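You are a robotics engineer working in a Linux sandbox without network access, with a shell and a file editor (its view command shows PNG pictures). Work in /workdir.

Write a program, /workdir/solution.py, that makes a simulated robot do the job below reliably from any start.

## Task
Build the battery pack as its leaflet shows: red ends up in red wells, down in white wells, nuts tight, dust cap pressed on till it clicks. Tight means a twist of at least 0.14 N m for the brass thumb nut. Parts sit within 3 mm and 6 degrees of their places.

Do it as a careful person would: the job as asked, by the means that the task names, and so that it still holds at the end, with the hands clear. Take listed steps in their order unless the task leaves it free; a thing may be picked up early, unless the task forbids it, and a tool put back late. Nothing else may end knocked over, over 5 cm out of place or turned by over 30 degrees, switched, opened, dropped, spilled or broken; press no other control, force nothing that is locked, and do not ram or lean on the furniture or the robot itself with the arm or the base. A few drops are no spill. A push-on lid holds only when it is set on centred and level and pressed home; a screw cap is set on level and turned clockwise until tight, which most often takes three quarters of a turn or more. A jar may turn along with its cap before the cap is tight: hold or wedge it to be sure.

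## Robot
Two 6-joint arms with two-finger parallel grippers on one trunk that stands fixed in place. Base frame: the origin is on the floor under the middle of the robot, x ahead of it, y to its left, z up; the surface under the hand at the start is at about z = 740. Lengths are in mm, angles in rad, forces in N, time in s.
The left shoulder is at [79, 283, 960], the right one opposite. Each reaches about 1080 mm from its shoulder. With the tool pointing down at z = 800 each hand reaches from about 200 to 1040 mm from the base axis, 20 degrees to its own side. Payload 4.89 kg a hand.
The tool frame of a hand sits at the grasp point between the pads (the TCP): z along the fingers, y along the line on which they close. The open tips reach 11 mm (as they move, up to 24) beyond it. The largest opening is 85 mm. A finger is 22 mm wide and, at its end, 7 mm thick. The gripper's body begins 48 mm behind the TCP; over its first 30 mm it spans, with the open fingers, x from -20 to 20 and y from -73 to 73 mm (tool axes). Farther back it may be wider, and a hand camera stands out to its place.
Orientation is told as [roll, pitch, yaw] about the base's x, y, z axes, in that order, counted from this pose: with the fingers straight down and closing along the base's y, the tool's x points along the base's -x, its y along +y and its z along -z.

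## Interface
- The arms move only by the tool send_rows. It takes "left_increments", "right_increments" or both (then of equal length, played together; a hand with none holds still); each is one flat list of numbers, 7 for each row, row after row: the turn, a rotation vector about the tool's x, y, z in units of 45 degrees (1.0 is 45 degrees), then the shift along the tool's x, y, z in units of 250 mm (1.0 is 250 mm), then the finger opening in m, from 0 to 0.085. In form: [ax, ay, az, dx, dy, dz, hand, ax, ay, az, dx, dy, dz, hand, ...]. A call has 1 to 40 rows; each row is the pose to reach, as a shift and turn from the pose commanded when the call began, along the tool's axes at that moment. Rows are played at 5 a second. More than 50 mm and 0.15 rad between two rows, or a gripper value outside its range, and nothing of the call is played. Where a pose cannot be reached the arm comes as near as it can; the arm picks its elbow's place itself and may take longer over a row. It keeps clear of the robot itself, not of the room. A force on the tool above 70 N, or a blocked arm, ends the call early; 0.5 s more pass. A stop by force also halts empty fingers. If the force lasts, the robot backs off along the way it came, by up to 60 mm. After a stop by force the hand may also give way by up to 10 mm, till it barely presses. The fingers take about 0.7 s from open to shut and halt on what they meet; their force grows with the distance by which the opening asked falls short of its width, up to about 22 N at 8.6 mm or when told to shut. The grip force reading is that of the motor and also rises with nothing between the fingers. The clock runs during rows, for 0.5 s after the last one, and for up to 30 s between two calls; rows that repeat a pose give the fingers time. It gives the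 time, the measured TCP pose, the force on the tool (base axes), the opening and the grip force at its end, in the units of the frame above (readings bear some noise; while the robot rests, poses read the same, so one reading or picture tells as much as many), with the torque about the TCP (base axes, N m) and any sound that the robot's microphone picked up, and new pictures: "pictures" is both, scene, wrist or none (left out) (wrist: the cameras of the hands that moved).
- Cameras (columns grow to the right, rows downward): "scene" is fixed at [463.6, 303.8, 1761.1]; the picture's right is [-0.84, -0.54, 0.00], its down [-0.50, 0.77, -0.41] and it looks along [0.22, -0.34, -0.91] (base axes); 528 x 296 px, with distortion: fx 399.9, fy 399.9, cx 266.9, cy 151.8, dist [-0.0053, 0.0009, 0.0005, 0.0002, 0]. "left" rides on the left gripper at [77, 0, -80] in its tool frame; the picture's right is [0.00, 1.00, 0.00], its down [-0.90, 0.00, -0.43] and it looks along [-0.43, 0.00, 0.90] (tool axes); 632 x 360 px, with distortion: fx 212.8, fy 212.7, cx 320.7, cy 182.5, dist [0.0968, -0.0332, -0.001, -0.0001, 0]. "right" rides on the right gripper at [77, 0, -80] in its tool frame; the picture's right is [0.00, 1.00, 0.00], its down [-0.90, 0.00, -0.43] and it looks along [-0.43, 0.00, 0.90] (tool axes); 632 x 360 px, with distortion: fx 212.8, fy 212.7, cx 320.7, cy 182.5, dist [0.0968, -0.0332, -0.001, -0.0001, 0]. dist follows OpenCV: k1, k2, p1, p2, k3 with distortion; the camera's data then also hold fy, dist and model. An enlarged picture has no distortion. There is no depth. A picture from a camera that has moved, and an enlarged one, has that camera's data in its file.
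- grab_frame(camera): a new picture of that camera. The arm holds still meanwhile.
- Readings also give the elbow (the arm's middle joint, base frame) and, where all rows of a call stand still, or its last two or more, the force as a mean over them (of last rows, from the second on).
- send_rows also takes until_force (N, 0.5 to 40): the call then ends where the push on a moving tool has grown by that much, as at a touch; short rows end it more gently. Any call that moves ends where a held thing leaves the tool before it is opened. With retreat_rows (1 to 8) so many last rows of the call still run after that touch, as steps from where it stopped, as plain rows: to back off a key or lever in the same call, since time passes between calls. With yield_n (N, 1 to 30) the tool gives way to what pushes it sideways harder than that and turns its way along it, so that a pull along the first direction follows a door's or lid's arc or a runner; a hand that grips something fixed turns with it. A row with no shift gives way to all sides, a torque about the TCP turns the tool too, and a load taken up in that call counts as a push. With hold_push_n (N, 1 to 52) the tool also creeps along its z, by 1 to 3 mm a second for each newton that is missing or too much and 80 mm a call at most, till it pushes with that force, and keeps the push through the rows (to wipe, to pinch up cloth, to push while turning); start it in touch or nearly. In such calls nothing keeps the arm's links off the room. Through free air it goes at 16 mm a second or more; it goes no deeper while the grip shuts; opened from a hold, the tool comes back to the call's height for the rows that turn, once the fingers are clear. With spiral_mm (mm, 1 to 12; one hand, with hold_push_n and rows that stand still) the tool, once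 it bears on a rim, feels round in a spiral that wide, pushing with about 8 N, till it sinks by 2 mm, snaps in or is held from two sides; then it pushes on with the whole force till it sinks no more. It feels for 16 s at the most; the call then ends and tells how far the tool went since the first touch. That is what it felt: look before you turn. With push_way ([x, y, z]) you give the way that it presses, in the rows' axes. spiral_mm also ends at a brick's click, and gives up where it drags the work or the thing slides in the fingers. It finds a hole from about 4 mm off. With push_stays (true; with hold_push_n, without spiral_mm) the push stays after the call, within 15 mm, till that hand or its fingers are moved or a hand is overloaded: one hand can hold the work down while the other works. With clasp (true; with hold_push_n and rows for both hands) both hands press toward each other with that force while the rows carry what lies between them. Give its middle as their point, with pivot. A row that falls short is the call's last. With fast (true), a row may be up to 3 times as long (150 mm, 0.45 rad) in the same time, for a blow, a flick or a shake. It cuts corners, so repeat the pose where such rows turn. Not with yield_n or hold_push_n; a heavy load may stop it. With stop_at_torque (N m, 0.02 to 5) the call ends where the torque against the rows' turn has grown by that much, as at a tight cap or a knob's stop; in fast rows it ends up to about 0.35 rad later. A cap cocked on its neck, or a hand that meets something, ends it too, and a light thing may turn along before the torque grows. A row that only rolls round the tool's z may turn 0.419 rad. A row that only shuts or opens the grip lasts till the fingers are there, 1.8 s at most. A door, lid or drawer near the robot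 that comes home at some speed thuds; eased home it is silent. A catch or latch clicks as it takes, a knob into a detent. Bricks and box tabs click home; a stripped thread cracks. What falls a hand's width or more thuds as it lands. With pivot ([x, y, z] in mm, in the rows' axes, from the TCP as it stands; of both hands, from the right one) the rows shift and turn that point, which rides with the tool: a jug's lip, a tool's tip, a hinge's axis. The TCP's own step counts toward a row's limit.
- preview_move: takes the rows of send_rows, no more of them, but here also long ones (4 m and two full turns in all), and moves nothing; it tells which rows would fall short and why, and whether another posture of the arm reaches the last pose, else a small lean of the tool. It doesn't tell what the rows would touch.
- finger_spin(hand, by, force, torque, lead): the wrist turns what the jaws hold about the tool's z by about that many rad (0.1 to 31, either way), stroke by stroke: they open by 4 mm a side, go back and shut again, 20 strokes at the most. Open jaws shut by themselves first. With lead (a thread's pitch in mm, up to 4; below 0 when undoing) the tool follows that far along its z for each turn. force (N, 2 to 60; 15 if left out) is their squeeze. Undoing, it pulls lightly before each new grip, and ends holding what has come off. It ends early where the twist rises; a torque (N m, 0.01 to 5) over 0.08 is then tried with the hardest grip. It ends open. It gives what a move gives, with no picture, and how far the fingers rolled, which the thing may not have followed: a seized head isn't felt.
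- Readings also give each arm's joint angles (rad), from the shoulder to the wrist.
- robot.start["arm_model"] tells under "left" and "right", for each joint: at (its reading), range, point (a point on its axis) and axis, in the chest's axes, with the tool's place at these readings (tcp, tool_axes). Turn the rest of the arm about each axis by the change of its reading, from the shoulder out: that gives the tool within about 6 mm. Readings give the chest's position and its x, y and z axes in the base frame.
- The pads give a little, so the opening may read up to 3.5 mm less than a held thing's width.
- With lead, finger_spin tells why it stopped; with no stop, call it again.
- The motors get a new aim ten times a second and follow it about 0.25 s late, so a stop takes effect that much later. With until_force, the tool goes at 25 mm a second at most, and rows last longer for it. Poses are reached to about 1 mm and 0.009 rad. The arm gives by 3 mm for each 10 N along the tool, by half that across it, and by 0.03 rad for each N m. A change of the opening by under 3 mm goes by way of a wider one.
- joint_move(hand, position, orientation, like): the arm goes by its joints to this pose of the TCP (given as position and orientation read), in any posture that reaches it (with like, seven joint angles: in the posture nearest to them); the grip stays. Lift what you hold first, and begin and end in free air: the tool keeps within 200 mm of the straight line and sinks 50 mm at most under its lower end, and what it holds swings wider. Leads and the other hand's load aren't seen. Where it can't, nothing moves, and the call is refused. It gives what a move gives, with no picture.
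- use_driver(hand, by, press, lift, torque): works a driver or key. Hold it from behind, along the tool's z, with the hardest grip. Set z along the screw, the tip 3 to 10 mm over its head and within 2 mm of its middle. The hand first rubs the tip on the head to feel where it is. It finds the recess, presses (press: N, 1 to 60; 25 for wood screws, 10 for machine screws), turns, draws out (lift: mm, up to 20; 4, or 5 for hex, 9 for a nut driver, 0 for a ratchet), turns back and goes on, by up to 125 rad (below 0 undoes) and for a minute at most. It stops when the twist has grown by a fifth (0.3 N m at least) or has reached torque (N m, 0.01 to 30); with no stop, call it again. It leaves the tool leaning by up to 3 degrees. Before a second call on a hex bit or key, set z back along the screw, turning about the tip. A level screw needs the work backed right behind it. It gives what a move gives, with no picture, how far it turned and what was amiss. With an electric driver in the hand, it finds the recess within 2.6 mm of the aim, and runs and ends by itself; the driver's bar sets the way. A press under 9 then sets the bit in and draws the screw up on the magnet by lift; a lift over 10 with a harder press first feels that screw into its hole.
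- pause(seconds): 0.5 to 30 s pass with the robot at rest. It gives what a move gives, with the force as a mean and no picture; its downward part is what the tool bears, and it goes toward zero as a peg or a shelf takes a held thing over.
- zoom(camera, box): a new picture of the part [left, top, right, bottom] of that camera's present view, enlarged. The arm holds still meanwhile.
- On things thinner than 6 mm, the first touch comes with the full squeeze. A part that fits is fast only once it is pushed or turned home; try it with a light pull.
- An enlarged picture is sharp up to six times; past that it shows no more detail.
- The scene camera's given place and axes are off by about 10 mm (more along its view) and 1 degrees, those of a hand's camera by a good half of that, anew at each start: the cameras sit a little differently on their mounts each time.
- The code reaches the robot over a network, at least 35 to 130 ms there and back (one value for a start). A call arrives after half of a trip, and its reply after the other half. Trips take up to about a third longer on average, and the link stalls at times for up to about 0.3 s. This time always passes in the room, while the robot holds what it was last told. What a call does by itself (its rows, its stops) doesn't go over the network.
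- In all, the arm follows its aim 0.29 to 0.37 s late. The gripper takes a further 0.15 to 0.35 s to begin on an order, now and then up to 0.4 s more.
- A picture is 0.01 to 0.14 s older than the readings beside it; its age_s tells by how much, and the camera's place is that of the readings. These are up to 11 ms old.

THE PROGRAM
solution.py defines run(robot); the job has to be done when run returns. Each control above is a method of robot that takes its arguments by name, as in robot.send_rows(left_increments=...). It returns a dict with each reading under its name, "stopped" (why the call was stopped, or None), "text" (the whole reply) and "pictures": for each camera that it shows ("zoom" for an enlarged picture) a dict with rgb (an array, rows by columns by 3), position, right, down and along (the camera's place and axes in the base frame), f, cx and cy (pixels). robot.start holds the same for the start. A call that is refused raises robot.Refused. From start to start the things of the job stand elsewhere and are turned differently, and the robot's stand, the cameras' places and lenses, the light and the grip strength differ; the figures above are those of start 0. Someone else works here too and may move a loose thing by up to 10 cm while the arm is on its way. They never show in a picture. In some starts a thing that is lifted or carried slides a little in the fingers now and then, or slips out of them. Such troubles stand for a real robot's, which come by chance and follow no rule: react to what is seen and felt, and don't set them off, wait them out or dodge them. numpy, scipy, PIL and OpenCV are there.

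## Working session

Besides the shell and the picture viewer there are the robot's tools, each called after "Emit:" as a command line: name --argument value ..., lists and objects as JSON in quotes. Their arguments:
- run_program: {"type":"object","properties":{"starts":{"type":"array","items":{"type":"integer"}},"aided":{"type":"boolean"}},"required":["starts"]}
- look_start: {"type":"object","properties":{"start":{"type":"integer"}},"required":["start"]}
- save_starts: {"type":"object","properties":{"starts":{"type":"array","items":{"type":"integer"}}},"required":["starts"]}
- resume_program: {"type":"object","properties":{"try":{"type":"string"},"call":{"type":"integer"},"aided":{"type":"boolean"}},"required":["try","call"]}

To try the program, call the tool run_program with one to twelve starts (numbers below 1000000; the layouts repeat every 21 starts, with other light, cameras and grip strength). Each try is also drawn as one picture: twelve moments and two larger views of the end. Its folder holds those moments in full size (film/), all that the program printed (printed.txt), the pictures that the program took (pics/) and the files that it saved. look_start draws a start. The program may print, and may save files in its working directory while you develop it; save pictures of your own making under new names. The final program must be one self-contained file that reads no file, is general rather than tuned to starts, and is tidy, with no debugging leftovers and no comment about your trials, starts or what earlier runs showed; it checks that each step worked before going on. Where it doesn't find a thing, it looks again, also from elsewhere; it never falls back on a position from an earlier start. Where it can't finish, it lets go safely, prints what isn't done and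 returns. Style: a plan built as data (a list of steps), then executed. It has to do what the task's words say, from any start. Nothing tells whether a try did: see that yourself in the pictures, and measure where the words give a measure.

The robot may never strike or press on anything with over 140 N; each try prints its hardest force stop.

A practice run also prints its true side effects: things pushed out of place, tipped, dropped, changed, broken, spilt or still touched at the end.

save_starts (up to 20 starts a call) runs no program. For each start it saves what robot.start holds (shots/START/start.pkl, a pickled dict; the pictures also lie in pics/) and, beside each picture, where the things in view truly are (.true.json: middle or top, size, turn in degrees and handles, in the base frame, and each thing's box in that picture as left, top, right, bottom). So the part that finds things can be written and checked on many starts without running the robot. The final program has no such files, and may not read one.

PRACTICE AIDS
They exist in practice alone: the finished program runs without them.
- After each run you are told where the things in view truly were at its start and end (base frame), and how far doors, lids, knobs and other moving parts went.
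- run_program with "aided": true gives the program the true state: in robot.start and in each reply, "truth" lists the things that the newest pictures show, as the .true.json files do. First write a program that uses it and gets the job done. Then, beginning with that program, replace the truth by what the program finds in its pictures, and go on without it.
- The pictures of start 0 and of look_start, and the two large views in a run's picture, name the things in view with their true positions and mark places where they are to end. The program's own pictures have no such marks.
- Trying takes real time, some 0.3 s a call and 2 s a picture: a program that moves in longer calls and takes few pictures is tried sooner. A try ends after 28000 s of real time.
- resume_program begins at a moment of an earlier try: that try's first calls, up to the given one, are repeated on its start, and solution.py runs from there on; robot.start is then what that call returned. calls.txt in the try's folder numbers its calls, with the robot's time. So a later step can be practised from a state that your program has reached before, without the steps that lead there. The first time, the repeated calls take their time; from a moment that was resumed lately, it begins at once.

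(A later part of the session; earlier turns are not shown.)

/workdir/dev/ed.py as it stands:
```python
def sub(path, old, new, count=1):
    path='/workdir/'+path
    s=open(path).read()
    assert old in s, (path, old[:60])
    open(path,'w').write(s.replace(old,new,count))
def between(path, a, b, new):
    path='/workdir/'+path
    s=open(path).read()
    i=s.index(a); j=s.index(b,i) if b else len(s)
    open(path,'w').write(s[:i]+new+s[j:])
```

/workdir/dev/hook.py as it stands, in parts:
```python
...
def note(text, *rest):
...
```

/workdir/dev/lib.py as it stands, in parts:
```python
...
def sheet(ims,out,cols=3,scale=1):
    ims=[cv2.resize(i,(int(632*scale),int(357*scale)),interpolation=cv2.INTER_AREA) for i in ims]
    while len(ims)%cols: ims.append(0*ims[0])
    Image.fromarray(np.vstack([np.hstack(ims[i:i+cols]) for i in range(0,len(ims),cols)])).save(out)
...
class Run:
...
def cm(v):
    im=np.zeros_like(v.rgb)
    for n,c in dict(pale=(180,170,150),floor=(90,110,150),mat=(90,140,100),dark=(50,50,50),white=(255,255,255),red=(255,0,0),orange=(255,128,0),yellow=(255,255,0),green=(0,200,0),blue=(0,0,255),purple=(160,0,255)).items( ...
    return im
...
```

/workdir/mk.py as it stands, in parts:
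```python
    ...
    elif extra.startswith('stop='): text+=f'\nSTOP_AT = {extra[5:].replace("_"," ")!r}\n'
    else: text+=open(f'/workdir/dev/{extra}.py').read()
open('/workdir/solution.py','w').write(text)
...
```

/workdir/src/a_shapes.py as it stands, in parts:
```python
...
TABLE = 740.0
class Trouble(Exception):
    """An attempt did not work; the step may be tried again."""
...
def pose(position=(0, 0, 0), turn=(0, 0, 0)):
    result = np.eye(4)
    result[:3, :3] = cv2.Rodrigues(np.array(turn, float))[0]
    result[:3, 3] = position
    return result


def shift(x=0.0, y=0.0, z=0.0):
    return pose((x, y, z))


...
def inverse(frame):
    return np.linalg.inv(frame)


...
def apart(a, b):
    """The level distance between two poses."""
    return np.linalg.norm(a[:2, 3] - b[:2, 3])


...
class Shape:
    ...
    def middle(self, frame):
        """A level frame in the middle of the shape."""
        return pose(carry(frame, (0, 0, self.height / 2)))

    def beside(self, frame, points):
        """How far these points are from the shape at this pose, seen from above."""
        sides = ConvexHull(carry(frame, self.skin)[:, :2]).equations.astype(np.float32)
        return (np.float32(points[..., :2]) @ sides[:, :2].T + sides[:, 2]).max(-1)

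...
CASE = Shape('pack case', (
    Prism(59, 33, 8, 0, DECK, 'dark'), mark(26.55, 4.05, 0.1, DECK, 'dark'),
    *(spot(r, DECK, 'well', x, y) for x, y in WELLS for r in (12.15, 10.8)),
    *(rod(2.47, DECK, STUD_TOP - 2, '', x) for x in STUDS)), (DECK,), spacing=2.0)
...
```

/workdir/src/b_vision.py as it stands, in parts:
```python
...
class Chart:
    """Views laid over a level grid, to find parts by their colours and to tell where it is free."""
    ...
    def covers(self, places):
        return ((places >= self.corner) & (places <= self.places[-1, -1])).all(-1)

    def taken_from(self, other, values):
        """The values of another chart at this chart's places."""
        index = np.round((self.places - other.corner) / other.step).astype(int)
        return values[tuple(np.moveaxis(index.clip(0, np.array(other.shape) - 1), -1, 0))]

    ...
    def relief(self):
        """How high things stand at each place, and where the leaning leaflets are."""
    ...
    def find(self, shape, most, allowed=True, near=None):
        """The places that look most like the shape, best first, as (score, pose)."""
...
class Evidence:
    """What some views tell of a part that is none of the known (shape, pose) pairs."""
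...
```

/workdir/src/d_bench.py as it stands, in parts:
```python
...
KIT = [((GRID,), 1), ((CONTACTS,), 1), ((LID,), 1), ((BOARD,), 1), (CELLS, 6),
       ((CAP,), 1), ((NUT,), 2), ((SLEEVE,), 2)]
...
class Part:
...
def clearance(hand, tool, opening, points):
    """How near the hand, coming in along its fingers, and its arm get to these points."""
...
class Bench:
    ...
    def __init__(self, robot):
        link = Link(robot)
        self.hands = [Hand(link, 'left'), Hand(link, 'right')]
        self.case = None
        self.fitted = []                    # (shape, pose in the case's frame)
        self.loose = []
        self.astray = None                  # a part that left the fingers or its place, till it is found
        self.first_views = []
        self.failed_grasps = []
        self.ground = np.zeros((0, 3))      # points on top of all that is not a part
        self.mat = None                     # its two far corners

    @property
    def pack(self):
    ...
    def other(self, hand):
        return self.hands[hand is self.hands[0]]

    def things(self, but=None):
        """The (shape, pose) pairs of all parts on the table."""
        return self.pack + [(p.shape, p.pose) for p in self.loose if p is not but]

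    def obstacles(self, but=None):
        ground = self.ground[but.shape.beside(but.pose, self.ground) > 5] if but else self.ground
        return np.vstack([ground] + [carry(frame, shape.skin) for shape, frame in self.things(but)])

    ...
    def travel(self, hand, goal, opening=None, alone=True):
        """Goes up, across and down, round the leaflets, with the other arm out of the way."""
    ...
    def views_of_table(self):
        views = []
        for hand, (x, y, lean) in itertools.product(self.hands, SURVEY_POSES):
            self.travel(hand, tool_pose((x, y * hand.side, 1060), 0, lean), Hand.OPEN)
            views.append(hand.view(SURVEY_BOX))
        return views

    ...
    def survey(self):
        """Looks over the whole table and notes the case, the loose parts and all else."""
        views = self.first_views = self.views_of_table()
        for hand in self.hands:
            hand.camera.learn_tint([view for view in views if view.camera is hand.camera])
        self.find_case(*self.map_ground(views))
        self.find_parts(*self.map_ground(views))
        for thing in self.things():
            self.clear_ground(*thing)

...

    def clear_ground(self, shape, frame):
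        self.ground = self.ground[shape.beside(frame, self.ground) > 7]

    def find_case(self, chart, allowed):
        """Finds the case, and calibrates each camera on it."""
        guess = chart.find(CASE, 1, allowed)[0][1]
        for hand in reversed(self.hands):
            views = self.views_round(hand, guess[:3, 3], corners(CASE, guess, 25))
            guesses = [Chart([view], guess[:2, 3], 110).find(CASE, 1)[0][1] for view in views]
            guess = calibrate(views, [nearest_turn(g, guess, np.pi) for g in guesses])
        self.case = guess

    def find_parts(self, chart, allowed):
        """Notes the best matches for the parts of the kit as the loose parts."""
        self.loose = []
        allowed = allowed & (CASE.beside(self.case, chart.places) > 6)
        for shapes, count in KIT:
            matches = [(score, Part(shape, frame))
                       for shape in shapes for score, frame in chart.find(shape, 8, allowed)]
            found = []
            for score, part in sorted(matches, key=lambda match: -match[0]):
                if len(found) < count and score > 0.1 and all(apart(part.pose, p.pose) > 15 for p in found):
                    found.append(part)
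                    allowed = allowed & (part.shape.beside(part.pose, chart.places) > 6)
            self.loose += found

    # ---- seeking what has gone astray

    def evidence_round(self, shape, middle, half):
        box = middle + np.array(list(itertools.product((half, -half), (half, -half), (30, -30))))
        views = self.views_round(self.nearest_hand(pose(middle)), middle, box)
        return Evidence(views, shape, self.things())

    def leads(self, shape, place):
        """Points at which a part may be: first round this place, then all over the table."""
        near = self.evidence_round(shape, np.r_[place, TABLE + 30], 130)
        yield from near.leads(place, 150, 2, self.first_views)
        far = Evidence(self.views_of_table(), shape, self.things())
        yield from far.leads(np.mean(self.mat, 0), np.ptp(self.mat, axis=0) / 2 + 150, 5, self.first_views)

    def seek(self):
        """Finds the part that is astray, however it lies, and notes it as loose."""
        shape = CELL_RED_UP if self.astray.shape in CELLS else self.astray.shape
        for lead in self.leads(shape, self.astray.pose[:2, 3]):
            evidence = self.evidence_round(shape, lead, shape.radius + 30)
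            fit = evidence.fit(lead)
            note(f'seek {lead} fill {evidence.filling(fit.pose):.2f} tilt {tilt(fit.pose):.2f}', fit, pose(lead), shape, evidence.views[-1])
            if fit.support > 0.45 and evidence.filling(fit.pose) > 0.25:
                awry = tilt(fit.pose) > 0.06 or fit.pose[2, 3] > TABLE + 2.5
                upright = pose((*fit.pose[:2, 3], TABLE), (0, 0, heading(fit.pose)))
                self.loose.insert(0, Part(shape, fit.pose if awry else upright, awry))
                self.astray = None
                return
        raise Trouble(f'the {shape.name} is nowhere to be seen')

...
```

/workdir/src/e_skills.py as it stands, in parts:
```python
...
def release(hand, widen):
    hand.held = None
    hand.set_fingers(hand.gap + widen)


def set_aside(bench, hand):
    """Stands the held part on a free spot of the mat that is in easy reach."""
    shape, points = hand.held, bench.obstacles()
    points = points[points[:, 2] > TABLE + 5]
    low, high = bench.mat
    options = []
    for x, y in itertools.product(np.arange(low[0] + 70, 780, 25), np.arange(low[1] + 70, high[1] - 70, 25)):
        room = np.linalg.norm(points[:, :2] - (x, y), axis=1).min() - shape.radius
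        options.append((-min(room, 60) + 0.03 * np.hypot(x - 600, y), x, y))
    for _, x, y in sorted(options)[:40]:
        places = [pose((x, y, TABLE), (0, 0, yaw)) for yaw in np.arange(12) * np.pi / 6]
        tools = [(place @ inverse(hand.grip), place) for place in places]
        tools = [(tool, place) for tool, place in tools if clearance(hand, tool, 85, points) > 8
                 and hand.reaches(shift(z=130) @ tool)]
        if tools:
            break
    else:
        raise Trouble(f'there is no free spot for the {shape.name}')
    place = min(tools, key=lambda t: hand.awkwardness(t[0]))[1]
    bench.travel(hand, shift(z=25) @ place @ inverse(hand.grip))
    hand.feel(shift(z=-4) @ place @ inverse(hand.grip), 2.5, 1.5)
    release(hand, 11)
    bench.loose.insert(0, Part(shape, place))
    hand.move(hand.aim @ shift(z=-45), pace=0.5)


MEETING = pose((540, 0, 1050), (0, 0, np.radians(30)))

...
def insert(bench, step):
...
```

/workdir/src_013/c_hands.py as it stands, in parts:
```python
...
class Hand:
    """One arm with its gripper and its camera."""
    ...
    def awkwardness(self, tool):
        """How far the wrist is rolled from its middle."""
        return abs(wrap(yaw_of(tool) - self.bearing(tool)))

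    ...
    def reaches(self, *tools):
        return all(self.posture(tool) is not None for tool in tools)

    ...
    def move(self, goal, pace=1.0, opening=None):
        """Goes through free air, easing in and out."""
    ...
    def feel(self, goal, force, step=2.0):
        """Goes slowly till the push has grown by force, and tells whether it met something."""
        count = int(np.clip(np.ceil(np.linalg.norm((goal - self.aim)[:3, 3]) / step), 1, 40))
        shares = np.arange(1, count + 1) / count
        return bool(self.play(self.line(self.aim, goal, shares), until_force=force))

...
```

```bash
cd /workdir && cat > /tmp/e3.py <<'EOF'
import sys; sys.path.insert(0,'/workdir/dev')
from ed import *
A,B,C,D,E,F=['src/'+n for n in('a_shapes.py','b_vision.py','c_hands.py','d_bench.py','e_skills.py','f_plan.py')]
between(D,'        self.find_case(*self.map_ground(views))','    def clear_ground','''        self.find_case(self.map_ground(views))
        self.find_parts(self.map_ground(views))
        for thing in self.things():
            self.clear_ground(*thing)

    def chart_mat(self, views):
        return Chart(views, np.mean(self.mat, axis=0), np.ptp(self.mat, axis=0) / 2 + 40)

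    def map_ground(self, views):
        """Notes where the mat is and what stands about; returns a chart of the mat."""
        wide = Chart(views, (730, 0), np.array([430, 700]), 4.0)
        heights, leaflets = wide.relief()
        mat = wide.places[wide.mat()]
        self.mat = mat.min(0), mat.max(0)
        chart = self.chart_mat(views)
        self.open_mat = ~chart.taken_from(wide, leaflets)
        sparse = (np.indices(wide.shape) % 3 == 0).all(0)
        standing = (heights > 0) & (sparse | chart.covers(wide.places) & ~leaflets)
        self.ground = np.c_[wide.places[standing], TABLE + heights[standing]]
        return chart

    def vacant(self, chart):
        """Where on a chart of the mat no leaflet and no known part is."""
        return self.open_mat & np.all([shape.beside(frame, chart.places) > 6
                                       for shape, frame in self.things()], axis=0)

''')
sub(D,"def find_case(self, chart, allowed):","def find_case(self, chart):")
sub(D,"chart.find(CASE, 1, allowed)[0][1]","chart.find(CASE, 1, self.open_mat)[0][1]")
between(D,'    def find_parts(','    # ---- seeking','''    def find_parts(self, chart):
        """Notes the best matches for the parts of the kit as the loose parts."""
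        self.loose = []
        for shapes, count in KIT:
            vacant, found = self.vacant(chart), []
            matches = [(score, Part(shape, frame))
                       for shape in shapes for score, frame in chart.find(shape, 8, vacant)]
            for score, part in sorted(matches, key=lambda match: -match[0]):
                if score > 0.1 and all(apart(part.pose, other.pose) > 15 for other in found):
                    found.append(part)
            self.loose += found[:count]

''')
between(D,'        far = Evidence(self.views_of_table()','    def seek(','''        far = Evidence(self.views_of_table(), shape, self.things())
        chart = self.chart_mat(far.views)
        standing = [shape.middle(frame)[:3, 3] for _, frame in chart.find(shape, 4, self.vacant(chart))]
        lying = far.leads(np.mean(self.mat, axis=0), np.ptp(self.mat, axis=0) / 2 + 150, 4, self.first_views)
        for rank, lead in enumerate(standing):
            yield from [lead, *lying[rank:rank + 1]]

''')
sub(D,"        self.mat = None                     # its two far corners\n","        self.mat = None                     # its two far corners\n        self.open_mat = None                # where no leaflet stands, on a chart of the mat\n")
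between(E,'def set_aside','MEETING =','''def free_place(bench, hand):
    """The pose on the mat, in easy reach, at which the held part and the hand have most room."""
    points = bench.obstacles()
    points = points[points[:, 2] > TABLE + 5]
    low, high = bench.mat
    spots = []
    for x, y in itertools.product(np.arange(low[0] + 70, 800, 25), np.arange(low[1] + 70, high[1] - 70, 25)):
        room = np.linalg.norm(points[:, :2] - (x, y), axis=1).min() - hand.held.radius
        spots.append((8 * max(0, 8 - room) - min(room, 60) + 0.03 * np.hypot(x - 600, y), x, y))
    places = []
    for (cost, x, y), yaw in itertools.product(sorted(spots)[:40], np.arange(12) * np.pi / 6):
        place = pose((x, y, TABLE), (0, 0, yaw))
        tool = place @ inverse(hand.grip)
        if hand.reaches(tool, shift(z=130) @ tool):
            room = clearance(hand, tool, Hand.OPEN, points)
            places.append((cost + 8 * max(0, 12 - room) + 4 * hand.awkwardness(tool), place))
    if not places:
        raise Trouble(f'there is no free spot for the {hand.held.name}')
    return min(places, key=lambda pair: pair[0])[1]


def set_aside(bench, hand):
    """Stands the held part on the mat."""
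    part = Part(hand.held, free_place(bench, hand))
    bench.travel(hand, shift(z=25) @ part.pose @ inverse(hand.grip))
    hand.feel(shift(z=-4) @ part.pose @ inverse(hand.grip), 2.5, 1.5)
    note('aside', part.pose[:2, 3], (hand.tool @ hand.grip)[2, 3] - TABLE)
    release(hand, 11)
    bench.loose.insert(0, part)
    hand.move(hand.aim @ shift(z=-45), pace=0.5)


''')
EOF
python3 /tmp/e3.py && python3 mk.py hook drop
```

```text
2030 lines
```

Emit:
run_program --starts '[0,3,6,7,8,9]' --aided true

```text
start 0: the program ran to its end; ended at 2237 s after 1051 calls; force stops 0; side effects: none; picture: runs/014_start0/film.png
truly, at the start (base frame, mm): pack case middle [592.0, -43.0, 793.0], turned -91.0 degrees; purple cell middle [705.0, 77.0, 775.0], turned 111.0 degrees; purple cell middle [647.0, 202.0, 780.0], turned -40.0 degrees; purple cell middle [921.0, 244.0, 775.0], turned -111.0 degrees; purple cell middle [699.0, 254.0, 780.0], turned 60.0 degrees; purple cell middle [804.0, -11.0, 775.0], turned 31.0 degrees; purple cell middle [699.0, -34.0, 775.0], turned 39.0 degrees; green monitor board middle [857.0, 269.0, 777.0], turned -85.0 degrees; white sleeve middle [761.0, 32.0, 756.0], turned 12.0 degrees; white sleeve middle [800.0, 97.0, 756.0], turned -84.0 degrees; orange cell grid middle [718.0, -152.0, 744.0], turned -103.0 degrees; blue contact board middle [744.0, -332.0, 744.0], turned 40.0 degrees; grey pack lid middle [590.0, -225.0, 748.0], turned 33.0 degrees; brass thumb nut middle [854.0, -117.0, 746.0], turned 68.0 degrees; brass thumb nut middle [615.0, -323.0, 746.0], turned 56.0 degrees; red dust cap middle [681.0, 34.0, 747.0], turned 137.0 degrees
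truly, at the end (base frame, mm): pack case middle [592.0, -43.0, 793.0], turned -91.0 degrees; purple cell middle [574.0, -18.0, 780.0], turned -55.0 degrees; purple cell middle [647.0, 202.0, 780.0], turned -40.0 degrees; purple cell middle [597.0, -59.0, 795.0], turned 163.0 degrees; purple cell middle [574.0, -42.0, 780.0], turned -36.0 degrees; purple cell middle [804.0, -11.0, 775.0], turned 31.0 degrees; purple cell middle [699.0, -34.0, 775.0], turned 39.0 degrees; green monitor board middle [857.0, 269.0, 777.0], turned -85.0 degrees; white sleeve middle [761.0, 32.0, 756.0], turned 12.0 degrees; white sleeve middle [800.0, 97.0, 756.0], turned -84.0 degrees; orange cell grid middle [718.0, -152.0, 744.0], turned -103.0 degrees; blue contact board middle [744.0, -332.0, 744.0], turned 40.0 degrees; grey pack lid middle [590.0, -225.0, 748.0], turned 33.0 degrees; brass thumb nut middle [854.0, -117.0, 746.0], turned 68.0 degrees; brass thumb nut middle [615.0, -323.0, 746.0], turned 56.0 degrees; red dust cap middle [682.0, 33.0, 747.0], turned 137.0 degrees
cell 1: the cell slipped out of the fingers
cell 2: the cell slipped out of the fingers
cell 3: the cell slipped out of the fingers
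cell 3: the cell is nowhere to be seen
cell 3: the cell is nowhere to be seen
cell 3: the cell is nowhere to be seen
cell 3: the cell is nowhere to be seen
cell 3: the cell is nowhere to be seen
cell 3: the cell is nowhere to be seen
Not done: cell 3, cell 4, cell 5, cell 6, monitor board, sleeve 1, sleeve 2, cell grid, contact board, lid, thumb nut 1, thumb nut 2, snug nut 2, tighten nut 1, tighten nut 2, retighten nut 1, dust cap

start 3: the program ran to its end; ended at 3034 s after 1440 calls; force stops 0; side effects: none; picture: runs/014_start3/film.png
truly, at the start (base frame, mm): pack case middle [655.0, 44.0, 793.0], turned -87.0 degrees; purple cell middle [636.0, -62.0, 775.0], turned 105.0 degrees; purple cell middle [596.0, 239.0, 780.0], turned -39.0 degrees; purple cell middle [482.0, 293.0, 775.0], turned -97.0 degrees; purple cell middle [647.0, 292.0, 780.0], turned 61.0 degrees; purple cell middle [565.0, 21.0, 775.0], turned 90.0 degrees; purple cell middle [763.0, 59.0, 775.0], turned -66.0 degrees; green monitor board middle [720.0, 316.0, 777.0], turned -92.0 degrees; white sleeve middle [769.0, 234.0, 756.0], turned 38.0 degrees; white sleeve middle [423.0, 221.0, 756.0], turned -110.0 degrees; orange cell grid middle [537.0, -92.0, 744.0], turned -93.0 degrees; blue contact board middle [737.0, -90.0, 744.0], turned -171.0 degrees; grey pack lid middle [909.0, -261.0, 748.0], turned 95.0 degrees; brass thumb nut middle [786.0, -288.0, 746.0], turned -161.0 degrees; brass thumb nut middle [591.0, -242.0, 746.0], turned 88.0 degrees; red dust cap middle [579.0, -320.0, 747.0], turned 132.0 degrees
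truly, at the end (base frame, mm): pack case middle [654.0, 44.0, 793.0], turned -87.0 degrees; purple cell middle [672.0, 45.0, 780.0], turned 172.0 degrees; purple cell middle [662.0, 26.0, 789.0], turned -95.0 degrees; purple cell middle [635.0, 68.0, 780.0], turned 171.0 degrees; purple cell middle [636.0, 44.0, 780.0], turned 108.0 degrees; purple cell middle [671.0, 70.0, 780.0], turned 150.0 degrees; purple cell middle [637.0, 17.0, 780.0], turned -144.0 degrees; green monitor board middle [720.0, 316.0, 777.0], turned -92.0 degrees; white sleeve middle [769.0, 234.0, 756.0], turned 38.0 degrees; white sleeve middle [423.0, 221.0, 756.0], turned -110.0 degrees; orange cell grid middle [537.0, -92.0, 744.0], turned -93.0 degrees; blue contact board middle [737.0, -90.0, 744.0], turned -171.0 degrees; grey pack lid middle [909.0, -261.0, 748.0], turned 95.0 degrees; brass thumb nut middle [786.0, -288.0, 746.0], turned -161.0 degrees; brass thumb nut middle [591.0, -242.0, 746.0], turned 88.0 degrees; red dust cap middle [579.0, -320.0, 747.0], turned 132.0 degrees
cell 1: the cell slipped out of the fingers
cell 2: the cell slipped out of the fingers
cell 6: the cell slipped out of the fingers
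cell 6: the cell is nowhere to be seen
cell 6: the cell is nowhere to be seen
cell 6: the cell is nowhere to be seen
cell 6: the cell is nowhere to be seen
cell 6: the cell is nowhere to be seen
cell 6: the cell is nowhere to be seen
Not done: cell 6, monitor board, sleeve 1, sleeve 2, cell grid, contact board, lid, thumb nut 1, thumb nut 2, snug nut 2, tighten nut 1, tighten nut 2, retighten nut 1, dust cap

start 6: the program ran to its end; ended at 2144 s after 991 calls; force stops 0; side effects: none; picture: runs/014_start6/film.png
truly, at the start (base frame, mm): pack case middle [705.0, 33.0, 793.0], turned 143.0 degrees; purple cell middle [829.0, -27.0, 775.0], turned -102.0 degrees; purple cell middle [692.0, 200.0, 780.0], turned -40.0 degrees; purple cell middle [472.0, 149.0, 775.0], turned 35.0 degrees; purple cell middle [744.0, 252.0, 780.0], turned 60.0 degrees; purple cell middle [604.0, 117.0, 775.0], turned 122.0 degrees; purple cell middle [762.0, 307.0, 775.0], turned 20.0 degrees; green monitor board middle [895.0, 266.0, 777.0], turned -70.0 degrees; white sleeve middle [567.0, 254.0, 756.0], turned -119.0 degrees; white sleeve middle [845.0, -153.0, 756.0], turned -93.0 degrees; orange cell grid middle [710.0, -151.0, 744.0], turned 111.0 degrees; blue contact board middle [659.0, -367.0, 744.0], turned -83.0 degrees; grey pack lid middle [811.0, -367.0, 748.0], turned -153.0 degrees; brass thumb nut middle [779.0, -275.0, 746.0], turned -53.0 degrees; brass thumb nut middle [592.0, -257.0, 746.0], turned -177.0 degrees; red dust cap middle [589.0, -66.0, 747.0], turned -5.0 degrees
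truly, at the end (base frame, mm): pack case middle [705.0, 33.0, 793.0], turned 143.0 degrees; purple cell middle [829.0, -27.0, 775.0], turned -102.0 degrees; purple cell middle [692.0, 200.0, 780.0], turned -40.0 degrees; purple cell middle [472.0, 149.0, 775.0], turned 35.0 degrees; purple cell middle [744.0, 252.0, 780.0], turned 60.0 degrees; purple cell middle [706.0, 37.0, 795.0], turned 104.0 degrees; purple cell middle [762.0, 307.0, 775.0], turned 20.0 degrees; green monitor board middle [895.0, 266.0, 777.0], turned -70.0 degrees; white sleeve middle [567.0, 254.0, 756.0], turned -119.0 degrees; white sleeve middle [845.0, -153.0, 756.0], turned -93.0 degrees; orange cell grid middle [710.0, -151.0, 744.0], turned 111.0 degrees; blue contact board middle [659.0, -367.0, 744.0], turned -83.0 degrees; grey pack lid middle [811.0, -367.0, 748.0], turned -153.0 degrees; brass thumb nut middle [779.0, -275.0, 746.0], turned -53.0 degrees; brass thumb nut middle [592.0, -257.0, 746.0], turned -177.0 degrees; red dust cap middle [589.0, -66.0, 747.0], turned -5.0 degrees
cell 1: the cell slipped out of the fingers
cell 1: the cell is nowhere to be seen
cell 1: the cell is nowhere to be seen
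cell 1: the cell is nowhere to be seen
cell 1: the cell is nowhere to be seen
cell 1: the cell is nowhere to be seen
cell 1: the cell is nowhere to be seen
Not done: cell 1, cell 2, cell 3, cell 4, cell 5, cell 6, monitor board, sleeve 1, sleeve 2, cell grid, contact board, lid, thumb nut 1, thumb nut 2, snug nut 2, tighten nut 1, tighten nut 2, retighten nut 1, dust cap

start 7: the program ran to its end; ended at 1829 s after 896 calls; force stops 0; side effects: none; picture: runs/014_start7/film.png
truly, at the start (base frame, mm): pack case middle [467.0, 54.0, 793.0], turned -65.0 degrees; purple cell middle [687.0, 264.0, 775.0], turned -65.0 degrees; purple cell middle [637.0, 101.0, 780.0], turned -39.0 degrees; purple cell middle [763.0, 51.0, 775.0], turned -15.0 degrees; purple cell middle [688.0, 154.0, 780.0], turned 61.0 degrees; purple cell middle [533.0, -53.0, 775.0], turned 21.0 degrees; purple cell middle [778.0, -104.0, 775.0], turned -40.0 degrees; green monitor board middle [832.0, 208.0, 777.0], turned -69.0 degrees; white sleeve middle [775.0, -50.0, 756.0], turned 114.0 degrees; white sleeve middle [942.0, 217.0, 756.0], turned -147.0 degrees; orange cell grid middle [567.0, -311.0, 744.0], turned 76.0 degrees; blue contact board middle [769.0, -396.0, 744.0], turned -5.0 degrees; grey pack lid middle [746.0, -213.0, 748.0], turned 132.0 degrees; brass thumb nut middle [699.0, -73.0, 746.0], turned 29.0 degrees; brass thumb nut middle [610.0, -141.0, 746.0], turned 118.0 degrees; red dust cap middle [842.0, -60.0, 747.0], turned 168.0 degrees
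truly, at the end (base frame, mm): pack case middle [467.0, 54.0, 793.0], turned -65.0 degrees; purple cell middle [687.0, 264.0, 775.0], turned -65.0 degrees; purple cell middle [477.0, 44.0, 795.0], turned -93.0 degrees; purple cell middle [763.0, 51.0, 775.0], turned -15.0 degrees; purple cell middle [688.0, 154.0, 780.0], turned 61.0 degrees; purple cell middle [533.0, -53.0, 775.0], turned 21.0 degrees; purple cell middle [778.0, -104.0, 775.0], turned -40.0 degrees; green monitor board middle [832.0, 208.0, 777.0], turned -69.0 degrees; white sleeve middle [775.0, -50.0, 756.0], turned 114.0 degrees; white sleeve middle [942.0, 217.0, 756.0], turned -147.0 degrees; orange cell grid middle [567.0, -311.0, 744.0], turned 76.0 degrees; blue contact board middle [769.0, -396.0, 744.0], turned -5.0 degrees; grey pack lid middle [746.0, -213.0, 748.0], turned 132.0 degrees; brass thumb nut middle [699.0, -73.0, 746.0], turned 29.0 degrees; brass thumb nut middle [610.0, -141.0, 746.0], turned 118.0 degrees; red dust cap middle [842.0, -60.0, 747.0], turned 168.0 degrees
cell 1: the cell slipped out of the fingers
cell 1: the cell is nowhere to be seen
cell 1: the cell is nowhere to be seen
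cell 1: the cell is nowhere to be seen
cell 1: the cell is nowhere to be seen
cell 1: the cell is nowhere to be seen
cell 1: the cell is nowhere to be seen
Not done: cell 1, cell 2, cell 3, cell 4, cell 5, cell 6, monitor board, sleeve 1, sleeve 2, cell grid, contact board, lid, thumb nut 1, thumb nut 2, snug nut 2, tighten nut 1, tighten nut 2, retighten nut 1, dust cap

start 8: the program ran to its end; ended at 2141 s after 1012 calls; force stops 0; side effects: none; picture: runs/014_start8/film.png
truly, at the start (base frame, mm): pack case middle [696.0, 107.0, 793.0], turned 16.0 degrees; purple cell middle [817.0, 113.0, 775.0], turned -167.0 degrees; purple cell middle [751.0, 317.0, 780.0], turned -55.0 degrees; purple cell middle [1041.0, 423.0, 775.0], turned 123.0 degrees; purple cell middle [815.0, 354.0, 780.0], turned 45.0 degrees; purple cell middle [926.0, 56.0, 775.0], turned -146.0 degrees; purple cell middle [819.0, 164.0, 775.0], turned -101.0 degrees; green monitor board middle [901.0, 392.0, 777.0], turned -87.0 degrees; white sleeve middle [825.0, 57.0, 756.0], turned -164.0 degrees; white sleeve middle [904.0, 134.0, 756.0], turned 180.0 degrees; orange cell grid middle [791.0, -92.0, 744.0], turned 128.0 degrees; blue contact board middle [961.0, -46.0, 744.0], turned 73.0 degrees; grey pack lid middle [925.0, -297.0, 748.0], turned -145.0 degrees; brass thumb nut middle [832.0, 0.0, 746.0], turned 3.0 degrees; brass thumb nut middle [879.0, 59.0, 746.0], turned 157.0 degrees; red dust cap middle [885.0, -85.0, 747.0], turned 9.0 degrees
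truly, at the end (base frame, mm): pack case middle [696.0, 107.0, 793.0], turned 16.0 degrees; purple cell middle [691.0, 124.0, 780.0], turned -84.0 degrees; purple cell middle [720.0, 171.0, 775.0], turned -42.0 degrees; purple cell middle [1041.0, 423.0, 775.0], turned 123.0 degrees; purple cell middle [815.0, 354.0, 780.0], turned 45.0 degrees; purple cell middle [926.0, 56.0, 775.0], turned -146.0 degrees; purple cell middle [819.0, 164.0, 775.0], turned -101.0 degrees; green monitor board middle [901.0, 392.0, 777.0], turned -87.0 degrees; white sleeve middle [825.0, 57.0, 756.0], turned -164.0 degrees; white sleeve middle [904.0, 134.0, 756.0], turned 180.0 degrees; orange cell grid middle [791.0, -92.0, 744.0], turned 128.0 degrees; blue contact board middle [961.0, -46.0, 744.0], turned 73.0 degrees; grey pack lid middle [925.0, -297.0, 748.0], turned -145.0 degrees; brass thumb nut middle [832.0, 0.0, 746.0], turned 3.0 degrees; brass thumb nut middle [879.0, 59.0, 746.0], turned 157.0 degrees; red dust cap middle [885.0, -85.0, 747.0], turned 9.0 degrees
cell 2: the cell slipped out of the fingers
cell 2: the cell is nowhere to be seen
cell 2: the cell is nowhere to be seen
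cell 2: the cell is nowhere to be seen
cell 2: the cell is nowhere to be seen
cell 2: the cell is nowhere to be seen
cell 2: the cell is nowhere to be seen
Not done: cell 2, cell 3, cell 4, cell 5, cell 6, monitor board, sleeve 1, sleeve 2, cell grid, contact board, lid, thumb nut 1, thumb nut 2, snug nut 2, tighten nut 1, tighten nut 2, retighten nut 1, dust cap

start 9: the program ran to its end; ended at 2068 s after 1008 calls; force stops 0; side effects: none; picture: runs/014_start9/film.png
truly, at the start (base frame, mm): pack case middle [531.0, -43.0, 793.0], turned -112.0 degrees; purple cell middle [703.0, 273.0, 775.0], turned -7.0 degrees; purple cell middle [583.0, 144.0, 780.0], turned -19.0 degrees; purple cell middle [751.0, -76.0, 775.0], turned 19.0 degrees; purple cell middle [613.0, 211.0, 780.0], turned 81.0 degrees; purple cell middle [637.0, -79.0, 775.0], turned -28.0 degrees; purple cell middle [616.0, -130.0, 775.0], turned -105.0 degrees; green monitor board middle [731.0, 169.0, 777.0], turned -97.0 degrees; white sleeve middle [832.0, 249.0, 756.0], turned 135.0 degrees; white sleeve middle [740.0, 235.0, 756.0], turned 33.0 degrees; orange cell grid middle [666.0, -427.0, 744.0], turned -88.0 degrees; blue contact board middle [481.0, -189.0, 744.0], turned 154.0 degrees; grey pack lid middle [685.0, -208.0, 748.0], turned -95.0 degrees; brass thumb nut middle [720.0, -299.0, 746.0], turned -11.0 degrees; brass thumb nut middle [593.0, -303.0, 746.0], turned -179.0 degrees; red dust cap middle [661.0, -324.0, 747.0], turned -22.0 degrees
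truly, at the end (base frame, mm): pack case middle [531.0, -43.0, 793.0], turned -112.0 degrees; purple cell middle [703.0, 273.0, 775.0], turned -7.0 degrees; purple cell middle [576.0, 123.0, 792.0], turned -125.0 degrees; purple cell middle [751.0, -76.0, 775.0], turned 19.0 degrees; purple cell middle [613.0, 211.0, 780.0], turned 81.0 degrees; purple cell middle [637.0, -79.0, 775.0], turned -28.0 degrees; purple cell middle [616.0, -130.0, 775.0], turned -105.0 degrees; green monitor board middle [731.0, 169.0, 777.0], turned -97.0 degrees; white sleeve middle [832.0, 249.0, 756.0], turned 135.0 degrees; white sleeve middle [740.0, 235.0, 756.0], turned 33.0 degrees; orange cell grid middle [666.0, -427.0, 744.0], turned -88.0 degrees; blue contact board middle [481.0, -189.0, 744.0], turned 154.0 degrees; grey pack lid middle [685.0, -208.0, 748.0], turned -95.0 degrees; brass thumb nut middle [720.0, -299.0, 746.0], turned -11.0 degrees; brass thumb nut middle [593.0, -303.0, 746.0], turned -179.0 degrees; red dust cap middle [661.0, -324.0, 747.0], turned -22.0 degrees
cell 1: the cell slipped out of the fingers
cell 1: the cell is nowhere to be seen
cell 1: the cell is nowhere to be seen
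cell 1: the cell is nowhere to be seen
cell 1: the cell is nowhere to be seen
cell 1: the cell is nowhere to be seen
cell 1: the cell is nowhere to be seen
Not done: cell 1, cell 2, cell 3, cell 4, cell 5, cell 6, monitor board, sleeve 1, sleeve 2, cell grid, contact board, lid, thumb nut 1, thumb nut 2, snug nut 2, tighten nut 1, tighten nut 2, retighten nut 1, dust cap
```

```bash
cd /workdir; for s in 0 3 6 7 8 9; do echo "== $s"; awk '/nowhere/{exit} /seek|truth|found|INJECT|aside|real/' runs/014_start$s/log.txt | cut -c1-210 | head -14; done
```

```text
== 0
 160.7 c79 INJECT cell [652.92 143.91] 23.167739015194996
 208.4 c101 #4 v28 seek [673.92 236.91 761.  ] fill 0.73 tilt 1.79 sup 0.39/932 at [675.44 246.34 769.95] d [1.52 9.43 8.95] [  28.25 -120.75   94.01]
 233.8 c111 #5 v32 seek [670.92 194.91 777.  ] fill 0.77 tilt 1.54 sup 0.79/1100 at [676.26 251.99 766.21] d [  5.34  57.09 -10.79] [87.9  -7.77 -3.18]
 233.8 c111   truth [(705, 77, 775, 111, 0), (647, 202, 780, -40, 180), (921, 244, 775, -111, 0), (671, 217, 768, -7, 90), (804, -11, 775, 31, 0), (699, -34, 775, 39, 0)]
 233.8 c111   found [671.94 217.08 767.3 ] 88.0 True
 280.0 c126 aside [521. 123.] 1.266989006749327
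 365.5 c174 INJECT cell [650.32  36.09] 15.1903486225383
 414.5 c197 #15 v50 seek [677.32  60.09 753.  ] fill 0.73 tilt 1.56 sup 0.74/1130 at [665.69  49.04 750.58] d [-11.64 -11.05  -2.42] [ 9.25 97.43 71.11]
 414.5 c197   truth [(692, 73, 751, -49, 90), (647, 202, 780, -40, 180), (921, 244, 775, -111, 0), (574, -42, 780, -36, 180), (804, -11, 775, 31, 0), (699, -34, 775, 39, 0)]
 414.5 c197   found [692.39  71.97 750.89] 89.0 True
 456.7 c212 aside [471. -27.] 1.5298398807183275
 547.5 c258 INJECT cell [592.72 -62.96] 7.24659522967541
 608.3 c289 #28 v71 seek [592.72 -59.96 785.  ] fill -0.06 tilt 0.19 sup 0.25/710 at [592.56 -57.79 739.59] d [ -0.15   2.17 -45.41] [ -4.63 -10.05  29.66]
 688.8 c334 #29 v85 seek [ 950.  -130.   775.2] fill -1.00 tilt 1.89 sup 0.10/1158 at [ 907.37 -107.92  807.77] d [-42.63  22.08  32.57] [-24.78 111.41 -49.56]
== 3
 151.4 c76 INJECT cell [604.68  25.56] 15.073041981505177
 207.1 c102 #4 v28 seek [586.68 -13.44 753.  ] fill 0.71 tilt 1.56 sup 0.78/1157 at [573.78 -55.19 750.59] d [-12.9  -41.76  -2.41] [-86.64  23.07  -8.91]
 207.1 c102   truth [(636, -62, 775, 105, 0), (596, 239, 780, -39, 180), (482, 293, 775, -97, 0), (587, -21, 751, -21, 90), (565, 21, 775, 90, 0), (763, 59, 775, -66, 0)]
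 207.1 c102   found [586.14 -22.24 750.87] 90.0 True
 254.6 c118 aside [ 646. -179.] 2.504624492181506
 341.2 c164 INJECT cell [627.2   62.39] 6.693941858133169
 402.1 c195 #17 v49 seek [540.2   56.39 753.  ] fill 0.74 tilt 1.57 sup 0.78/1222 at [575.77  59.5  750.93] d [35.58  3.12 -2.07] [ 80.1  -59.68 -77.34]
 402.1 c195   truth [(636, -62, 775, 105, 0), (596, 239, 780, -39, 180), (482, 293, 775, -97, 0), (636, 43, 780, 107, 180), (540, 58, 751, 93, 90), (763, 59, 775, -66, 0)]
 402.1 c195   found [540.62  57.73 751.09] 90.0 True
 454.0 c211 aside [471.  46.] 1.82121401080974
 699.7 c349 INJECT cell [685.58  14.7 ] 15.38762805674419
 753.3 c378 #48 v88 seek [658.58  23.7  793.  ] fill -0.01 tilt 2.73 sup 0.87/938 at [649.31  32.09 822.35] d [-9.26  8.39 29.35] [-43.07 154.76 -22.36]
 781.1 c390 #49 v92 seek [799.58  89.7  857.  ] fill -0.32 tilt 0.33 sup 0.33/1222 at [856.87  80.17 785.96] d [ 57.3   -9.53 -71.04] [ -3.1  -18.69  35.67]
 857.3 c434 #50 v106 seek [ 584.  -304.   775.2] fill -0.67 tilt 3.08 sup 0.18/752 at [ 577.89 -314.91  807.45] d [ -6.11 -10.91  32.25] [119.81 129.74  -2.23]
== 6
 151.9 c77 INJECT cell [713.79  29.34] 13.574514797503447
 204.9 c106 #7 v31 seek [698.79  38.34 761.  ] fill 0.01 tilt 0.22 sup 0.20/945 at [713.38  42.73 741.5 ] d [ 14.59   4.38 -19.5 ] [  13.24   -5.75 -100.14]
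 289.4 c152 #8 v45 seek [476.  164.  775.2] fill -0.27 tilt 0.02 sup 0.60/299 at [470.79 148.72 740.08] d [ -5.21 -15.28 -35.12] [ 0.86  0.69 87.22]
 318.0 c164 #9 v49 seek [701.  36. 761.] fill -0.00 tilt 0.19 sup 0.25/935 at [712.17  44.35 740.27] d [ 11.17   8.35 -20.73] [  7.1   -8.68 -22.86]
 346.4 c176 #10 v53 seek [750.  292.  775.2] fill -0.13 tilt 3.11 sup 0.86/373 at [743.97 251.37 816.01] d [ -6.03 -40.63  40.81] [159.68 -80.72   2.45]
 381.3 c190 #11 v57 seek [932. -30. 777.] fill 0.09 tilt 0.47 sup 0.36/1224 at [954.93 -23.65 745.97] d [ 22.93   6.35 -31.03] [ 20.96 -20.15 -80.02]
 407.0 c200 #12 v61 seek [ 912.  -188.   775.2] fill -0.27 tilt 1.20 sup 0.00/195 at [ 820.95 -161.57  810.19] d [-91.05  26.43  34.99] [69.94  4.72 36.66]
 433.2 c211 #13 v65 seek [ 912.  -160.   775.2] fill -0.22 tilt 0.44 sup 0.00/111 at [ 833.92 -145.4   787.35] d [-78.08  14.6   12.15] [ 18.09 -18.47  50.53]
 433.2 c211   truth [(829, -27, 775, -102, 0), (692, 200, 780, -40, 180), (472, 149, 775, 35, 0), (744, 252, 780, 60, 180), (706, 37, 795, 104, 0), (762, 307, 775, 20, 0)]
== 7
 142.6 c75 INJECT cell [468.61  42.14] 15.474987090890771
 194.0 c104 #7 v31 seek [474.61  42.14 761.  ] fill -0.07 tilt 3.14 sup 0.64/620 at [477.01  44.91 807.11] d [ 2.41  2.77 46.11] [ -21.75 -178.45   -0.01]
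 266.7 c147 #8 v45 seek [536.  -38.  775.2] fill -0.26 tilt 3.13 sup 0.70/483 at [533.54 -52.23 803.45] d [ -2.46 -14.23  28.25] [159.04  83.39  -0.05]
 299.0 c161 #9 v49 seek [475.  45. 761.] fill -0.07 tilt 3.13 sup 0.60/596 at [477.24  44.99 804.09] d [ 2.24 -0.01 43.09] [ -49.18 -172.61    0.15]
 326.3 c173 #10 v53 seek [674.  252.  775.2] fill -0.22 tilt 0.01 sup 0.61/310 at [686.48 265.16 739.05] d [ 12.48  13.16 -36.15] [  0.33   0.5  100.8 ]
 359.8 c187 #11 v57 seek [919. -18. 769.] fill -0.00 tilt 0.44 sup 0.41/1228 at [938.84 -10.95 742.15] d [ 19.84   7.05 -26.85] [  5.76 -24.83 -23.92]
 384.4 c197 #12 v61 seek [772.  -88.  775.2] fill -0.23 tilt 0.00 sup 0.86/444 at [ 778.04 -103.62  739.99] d [  6.04 -15.62 -35.21] [  0.2   -0.02 -45.76]
 417.9 c211 #13 v65 seek [758.   36.  775.2] fill -0.25 tilt 0.00 sup 0.71/421 at [763.17  51.91 739.98] d [  5.17  15.91 -35.22] [  -0.04    0.   -107.64]
 417.9 c211   truth [(687, 264, 775, -65, 0), (477, 44, 795, -93, 180), (763, 51, 775, -15, 0), (688, 154, 780, 61, 180), (533, -53, 775, 21, 0), (778, -104, 775, -40, 0)]
== 8
 188.7 c101 INJECT cell [721.43 161.4 ] 19.565714344300137
 235.9 c125 #10 v34 seek [724.43 167.4  753.  ] fill -0.11 tilt 1.23 sup 0.31/235 at [661.71  74.98 753.88] d [-62.72 -92.42   0.88] [-72.39  -8.7  -47.53]
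 318.0 c171 #11 v48 seek [720.  170.  775.2] fill -0.14 tilt 2.11 sup 0.34/149 at [648.33  99.01 791.42] d [-71.67 -70.99  16.22] [-123.51   36.17  -51.39]
 345.9 c183 #12 v52 seek [720. 172. 777.] fill -0.12 tilt 1.19 sup 0.26/224 at [645.71  85.18 763.77] d [-74.29 -86.82 -13.23] [-71.17  12.62 -63.88]
 373.6 c195 #13 v56 seek [1046.   428.   775.2] fill 0.17 tilt 0.59 sup 0.18/683 at [1053.77  423.37  746.75] d [  7.77  -4.63 -28.45] [-42.6  -14.6  142.43]
 401.0 c207 #14 v60 seek [1056.  184.  777.] fill 0.29 tilt 0.67 sup 0.24/1228 at [1090.47  175.34  744.18] d [ 34.47  -8.66 -32.82] [  30.67  -36.68 -125.92]
 428.7 c219 #15 v64 seek [1040.   178.   775.2] fill 0.25 tilt 0.67 sup 0.23/1228 at [1090.94  176.88  744.39] d [ 50.94  -1.12 -30.81] [-51.83  10.19 147.67]
 456.3 c231 #16 v68 seek [1029.  415.  801.] fill 0.13 tilt 0.54 sup 0.11/742 at [1049.88  424.47  746.7 ] d [ 20.88   9.47 -54.3 ] [ 20.24 -25.1  -58.96]
 483.8 c243 #17 v72 seek [1020.   406.   775.2] fill 0.13 tilt 0.58 sup 0.18/709 at [1052.28  425.25  746.65] d [ 32.28  19.25 -28.55] [ 16.22 -29.56 -36.07]
 511.5 c255 #18 v76 seek [810. 346. 809.] fill -0.13 tilt 3.12 sup 0.82/561 at [814.96 353.27 814.67] d [4.96 7.27 5.67] [-157.18   85.92   -1.4 ]
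 511.5 c255   truth [(691, 124, 780, -84, 0), (720, 171, 775, -42, 180), (1041, 423, 775, 123, 0), (815, 354, 780, 45, 180), (926, 56, 775, -146, 0), (819, 164, 775, -101, 0)]
== 9
 154.7 c81 INJECT cell [574.77 120.28] 20.772391017172612
 203.3 c105 #4 v28 seek [574.77 120.28 777.  ] fill -0.33 tilt 3.14 sup 0.85/1116 at [574.85 123.96 827.97] d [ 0.08  3.68 50.97] [-154.85  -91.31   -0.19]
 230.3 c117 #5 v32 seek [694.77 267.28 801.  ] fill -0.20 tilt 0.01 sup 0.91/492 at [702.19 273.57 740.01] d [  7.42   6.28 -60.99] [   0.25    0.34 -117.7 ]
 307.8 c163 #6 v46 seek [574.  122.  775.2] fill -0.33 tilt 3.14 sup 0.85/1119 at [574.71 123.88 828.18] d [ 0.71  1.88 52.98] [-179.43  -10.48   -0.17]
 337.3 c177 #7 v50 seek [862.  21. 769.] fill -0.10 tilt 0.31 sup 0.26/1026 at [873.81  16.14 741.32] d [ 11.81  -4.86 -27.68] [-22.73  -2.45 139.54]
 369.9 c191 #8 v54 seek [632.  -64.  775.2] fill -0.21 tilt 0.01 sup 0.40/394 at [637.46 -79.11 737.51] d [  5.46 -15.11 -37.69] [  0.53   0.44 -40.31]
 400.8 c205 #9 v58 seek [574. 123. 769.] fill -0.32 tilt 3.14 sup 0.85/1119 at [574.9  123.98 827.52] d [ 0.9   0.98 58.52] [-126.23  127.93    0.21]
 427.4 c217 #10 v62 seek [688.  260.  775.2] fill -0.18 tilt 0.02 sup 0.81/469 at [701.41 273.78 740.14] d [ 13.41  13.78 -35.06] [ 0.97  0.04 84.73]
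 454.0 c229 #11 v66 seek [694. 264. 801.] fill -0.20 tilt 0.01 sup 0.88/483 at [702.06 273.6  740.47] d [  8.06   9.6  -60.53] [  0.44  -0.06 -10.01]
 486.6 c243 #12 v70 seek [746.  -60.  775.2] fill -0.23 tilt 0.03 sup 0.64/371 at [751.33 -77.17 739.56] d [  5.33 -17.17 -35.64] [-1.88  0.89 87.5 ]
 486.6 c243   truth [(703, 273, 775, -7, 0), (576, 123, 792, -125, 180), (751, -76, 775, 19, 0), (613, 211, 780, 81, 180), (637, -79, 775, -28, 0), (616, -130, 775, -105, 0)]
```

```bash
cd /workdir/dev && cat > b2.py <<'EOF'
from lib import *
ims=[]
for run,i in [('014_start0',71),('014_start6',31),('014_start7',31),('014_start8',34),('014_start9',28),('014_start3',88)]:
    R=Run(run)
    ims+=[R[i-3].rgb,R[i].rgb,cm(R[i])]
sheet(ims,'../v/a.png',3,0.62)
EOF
python3 b2.py
```

```text
(no output)
```

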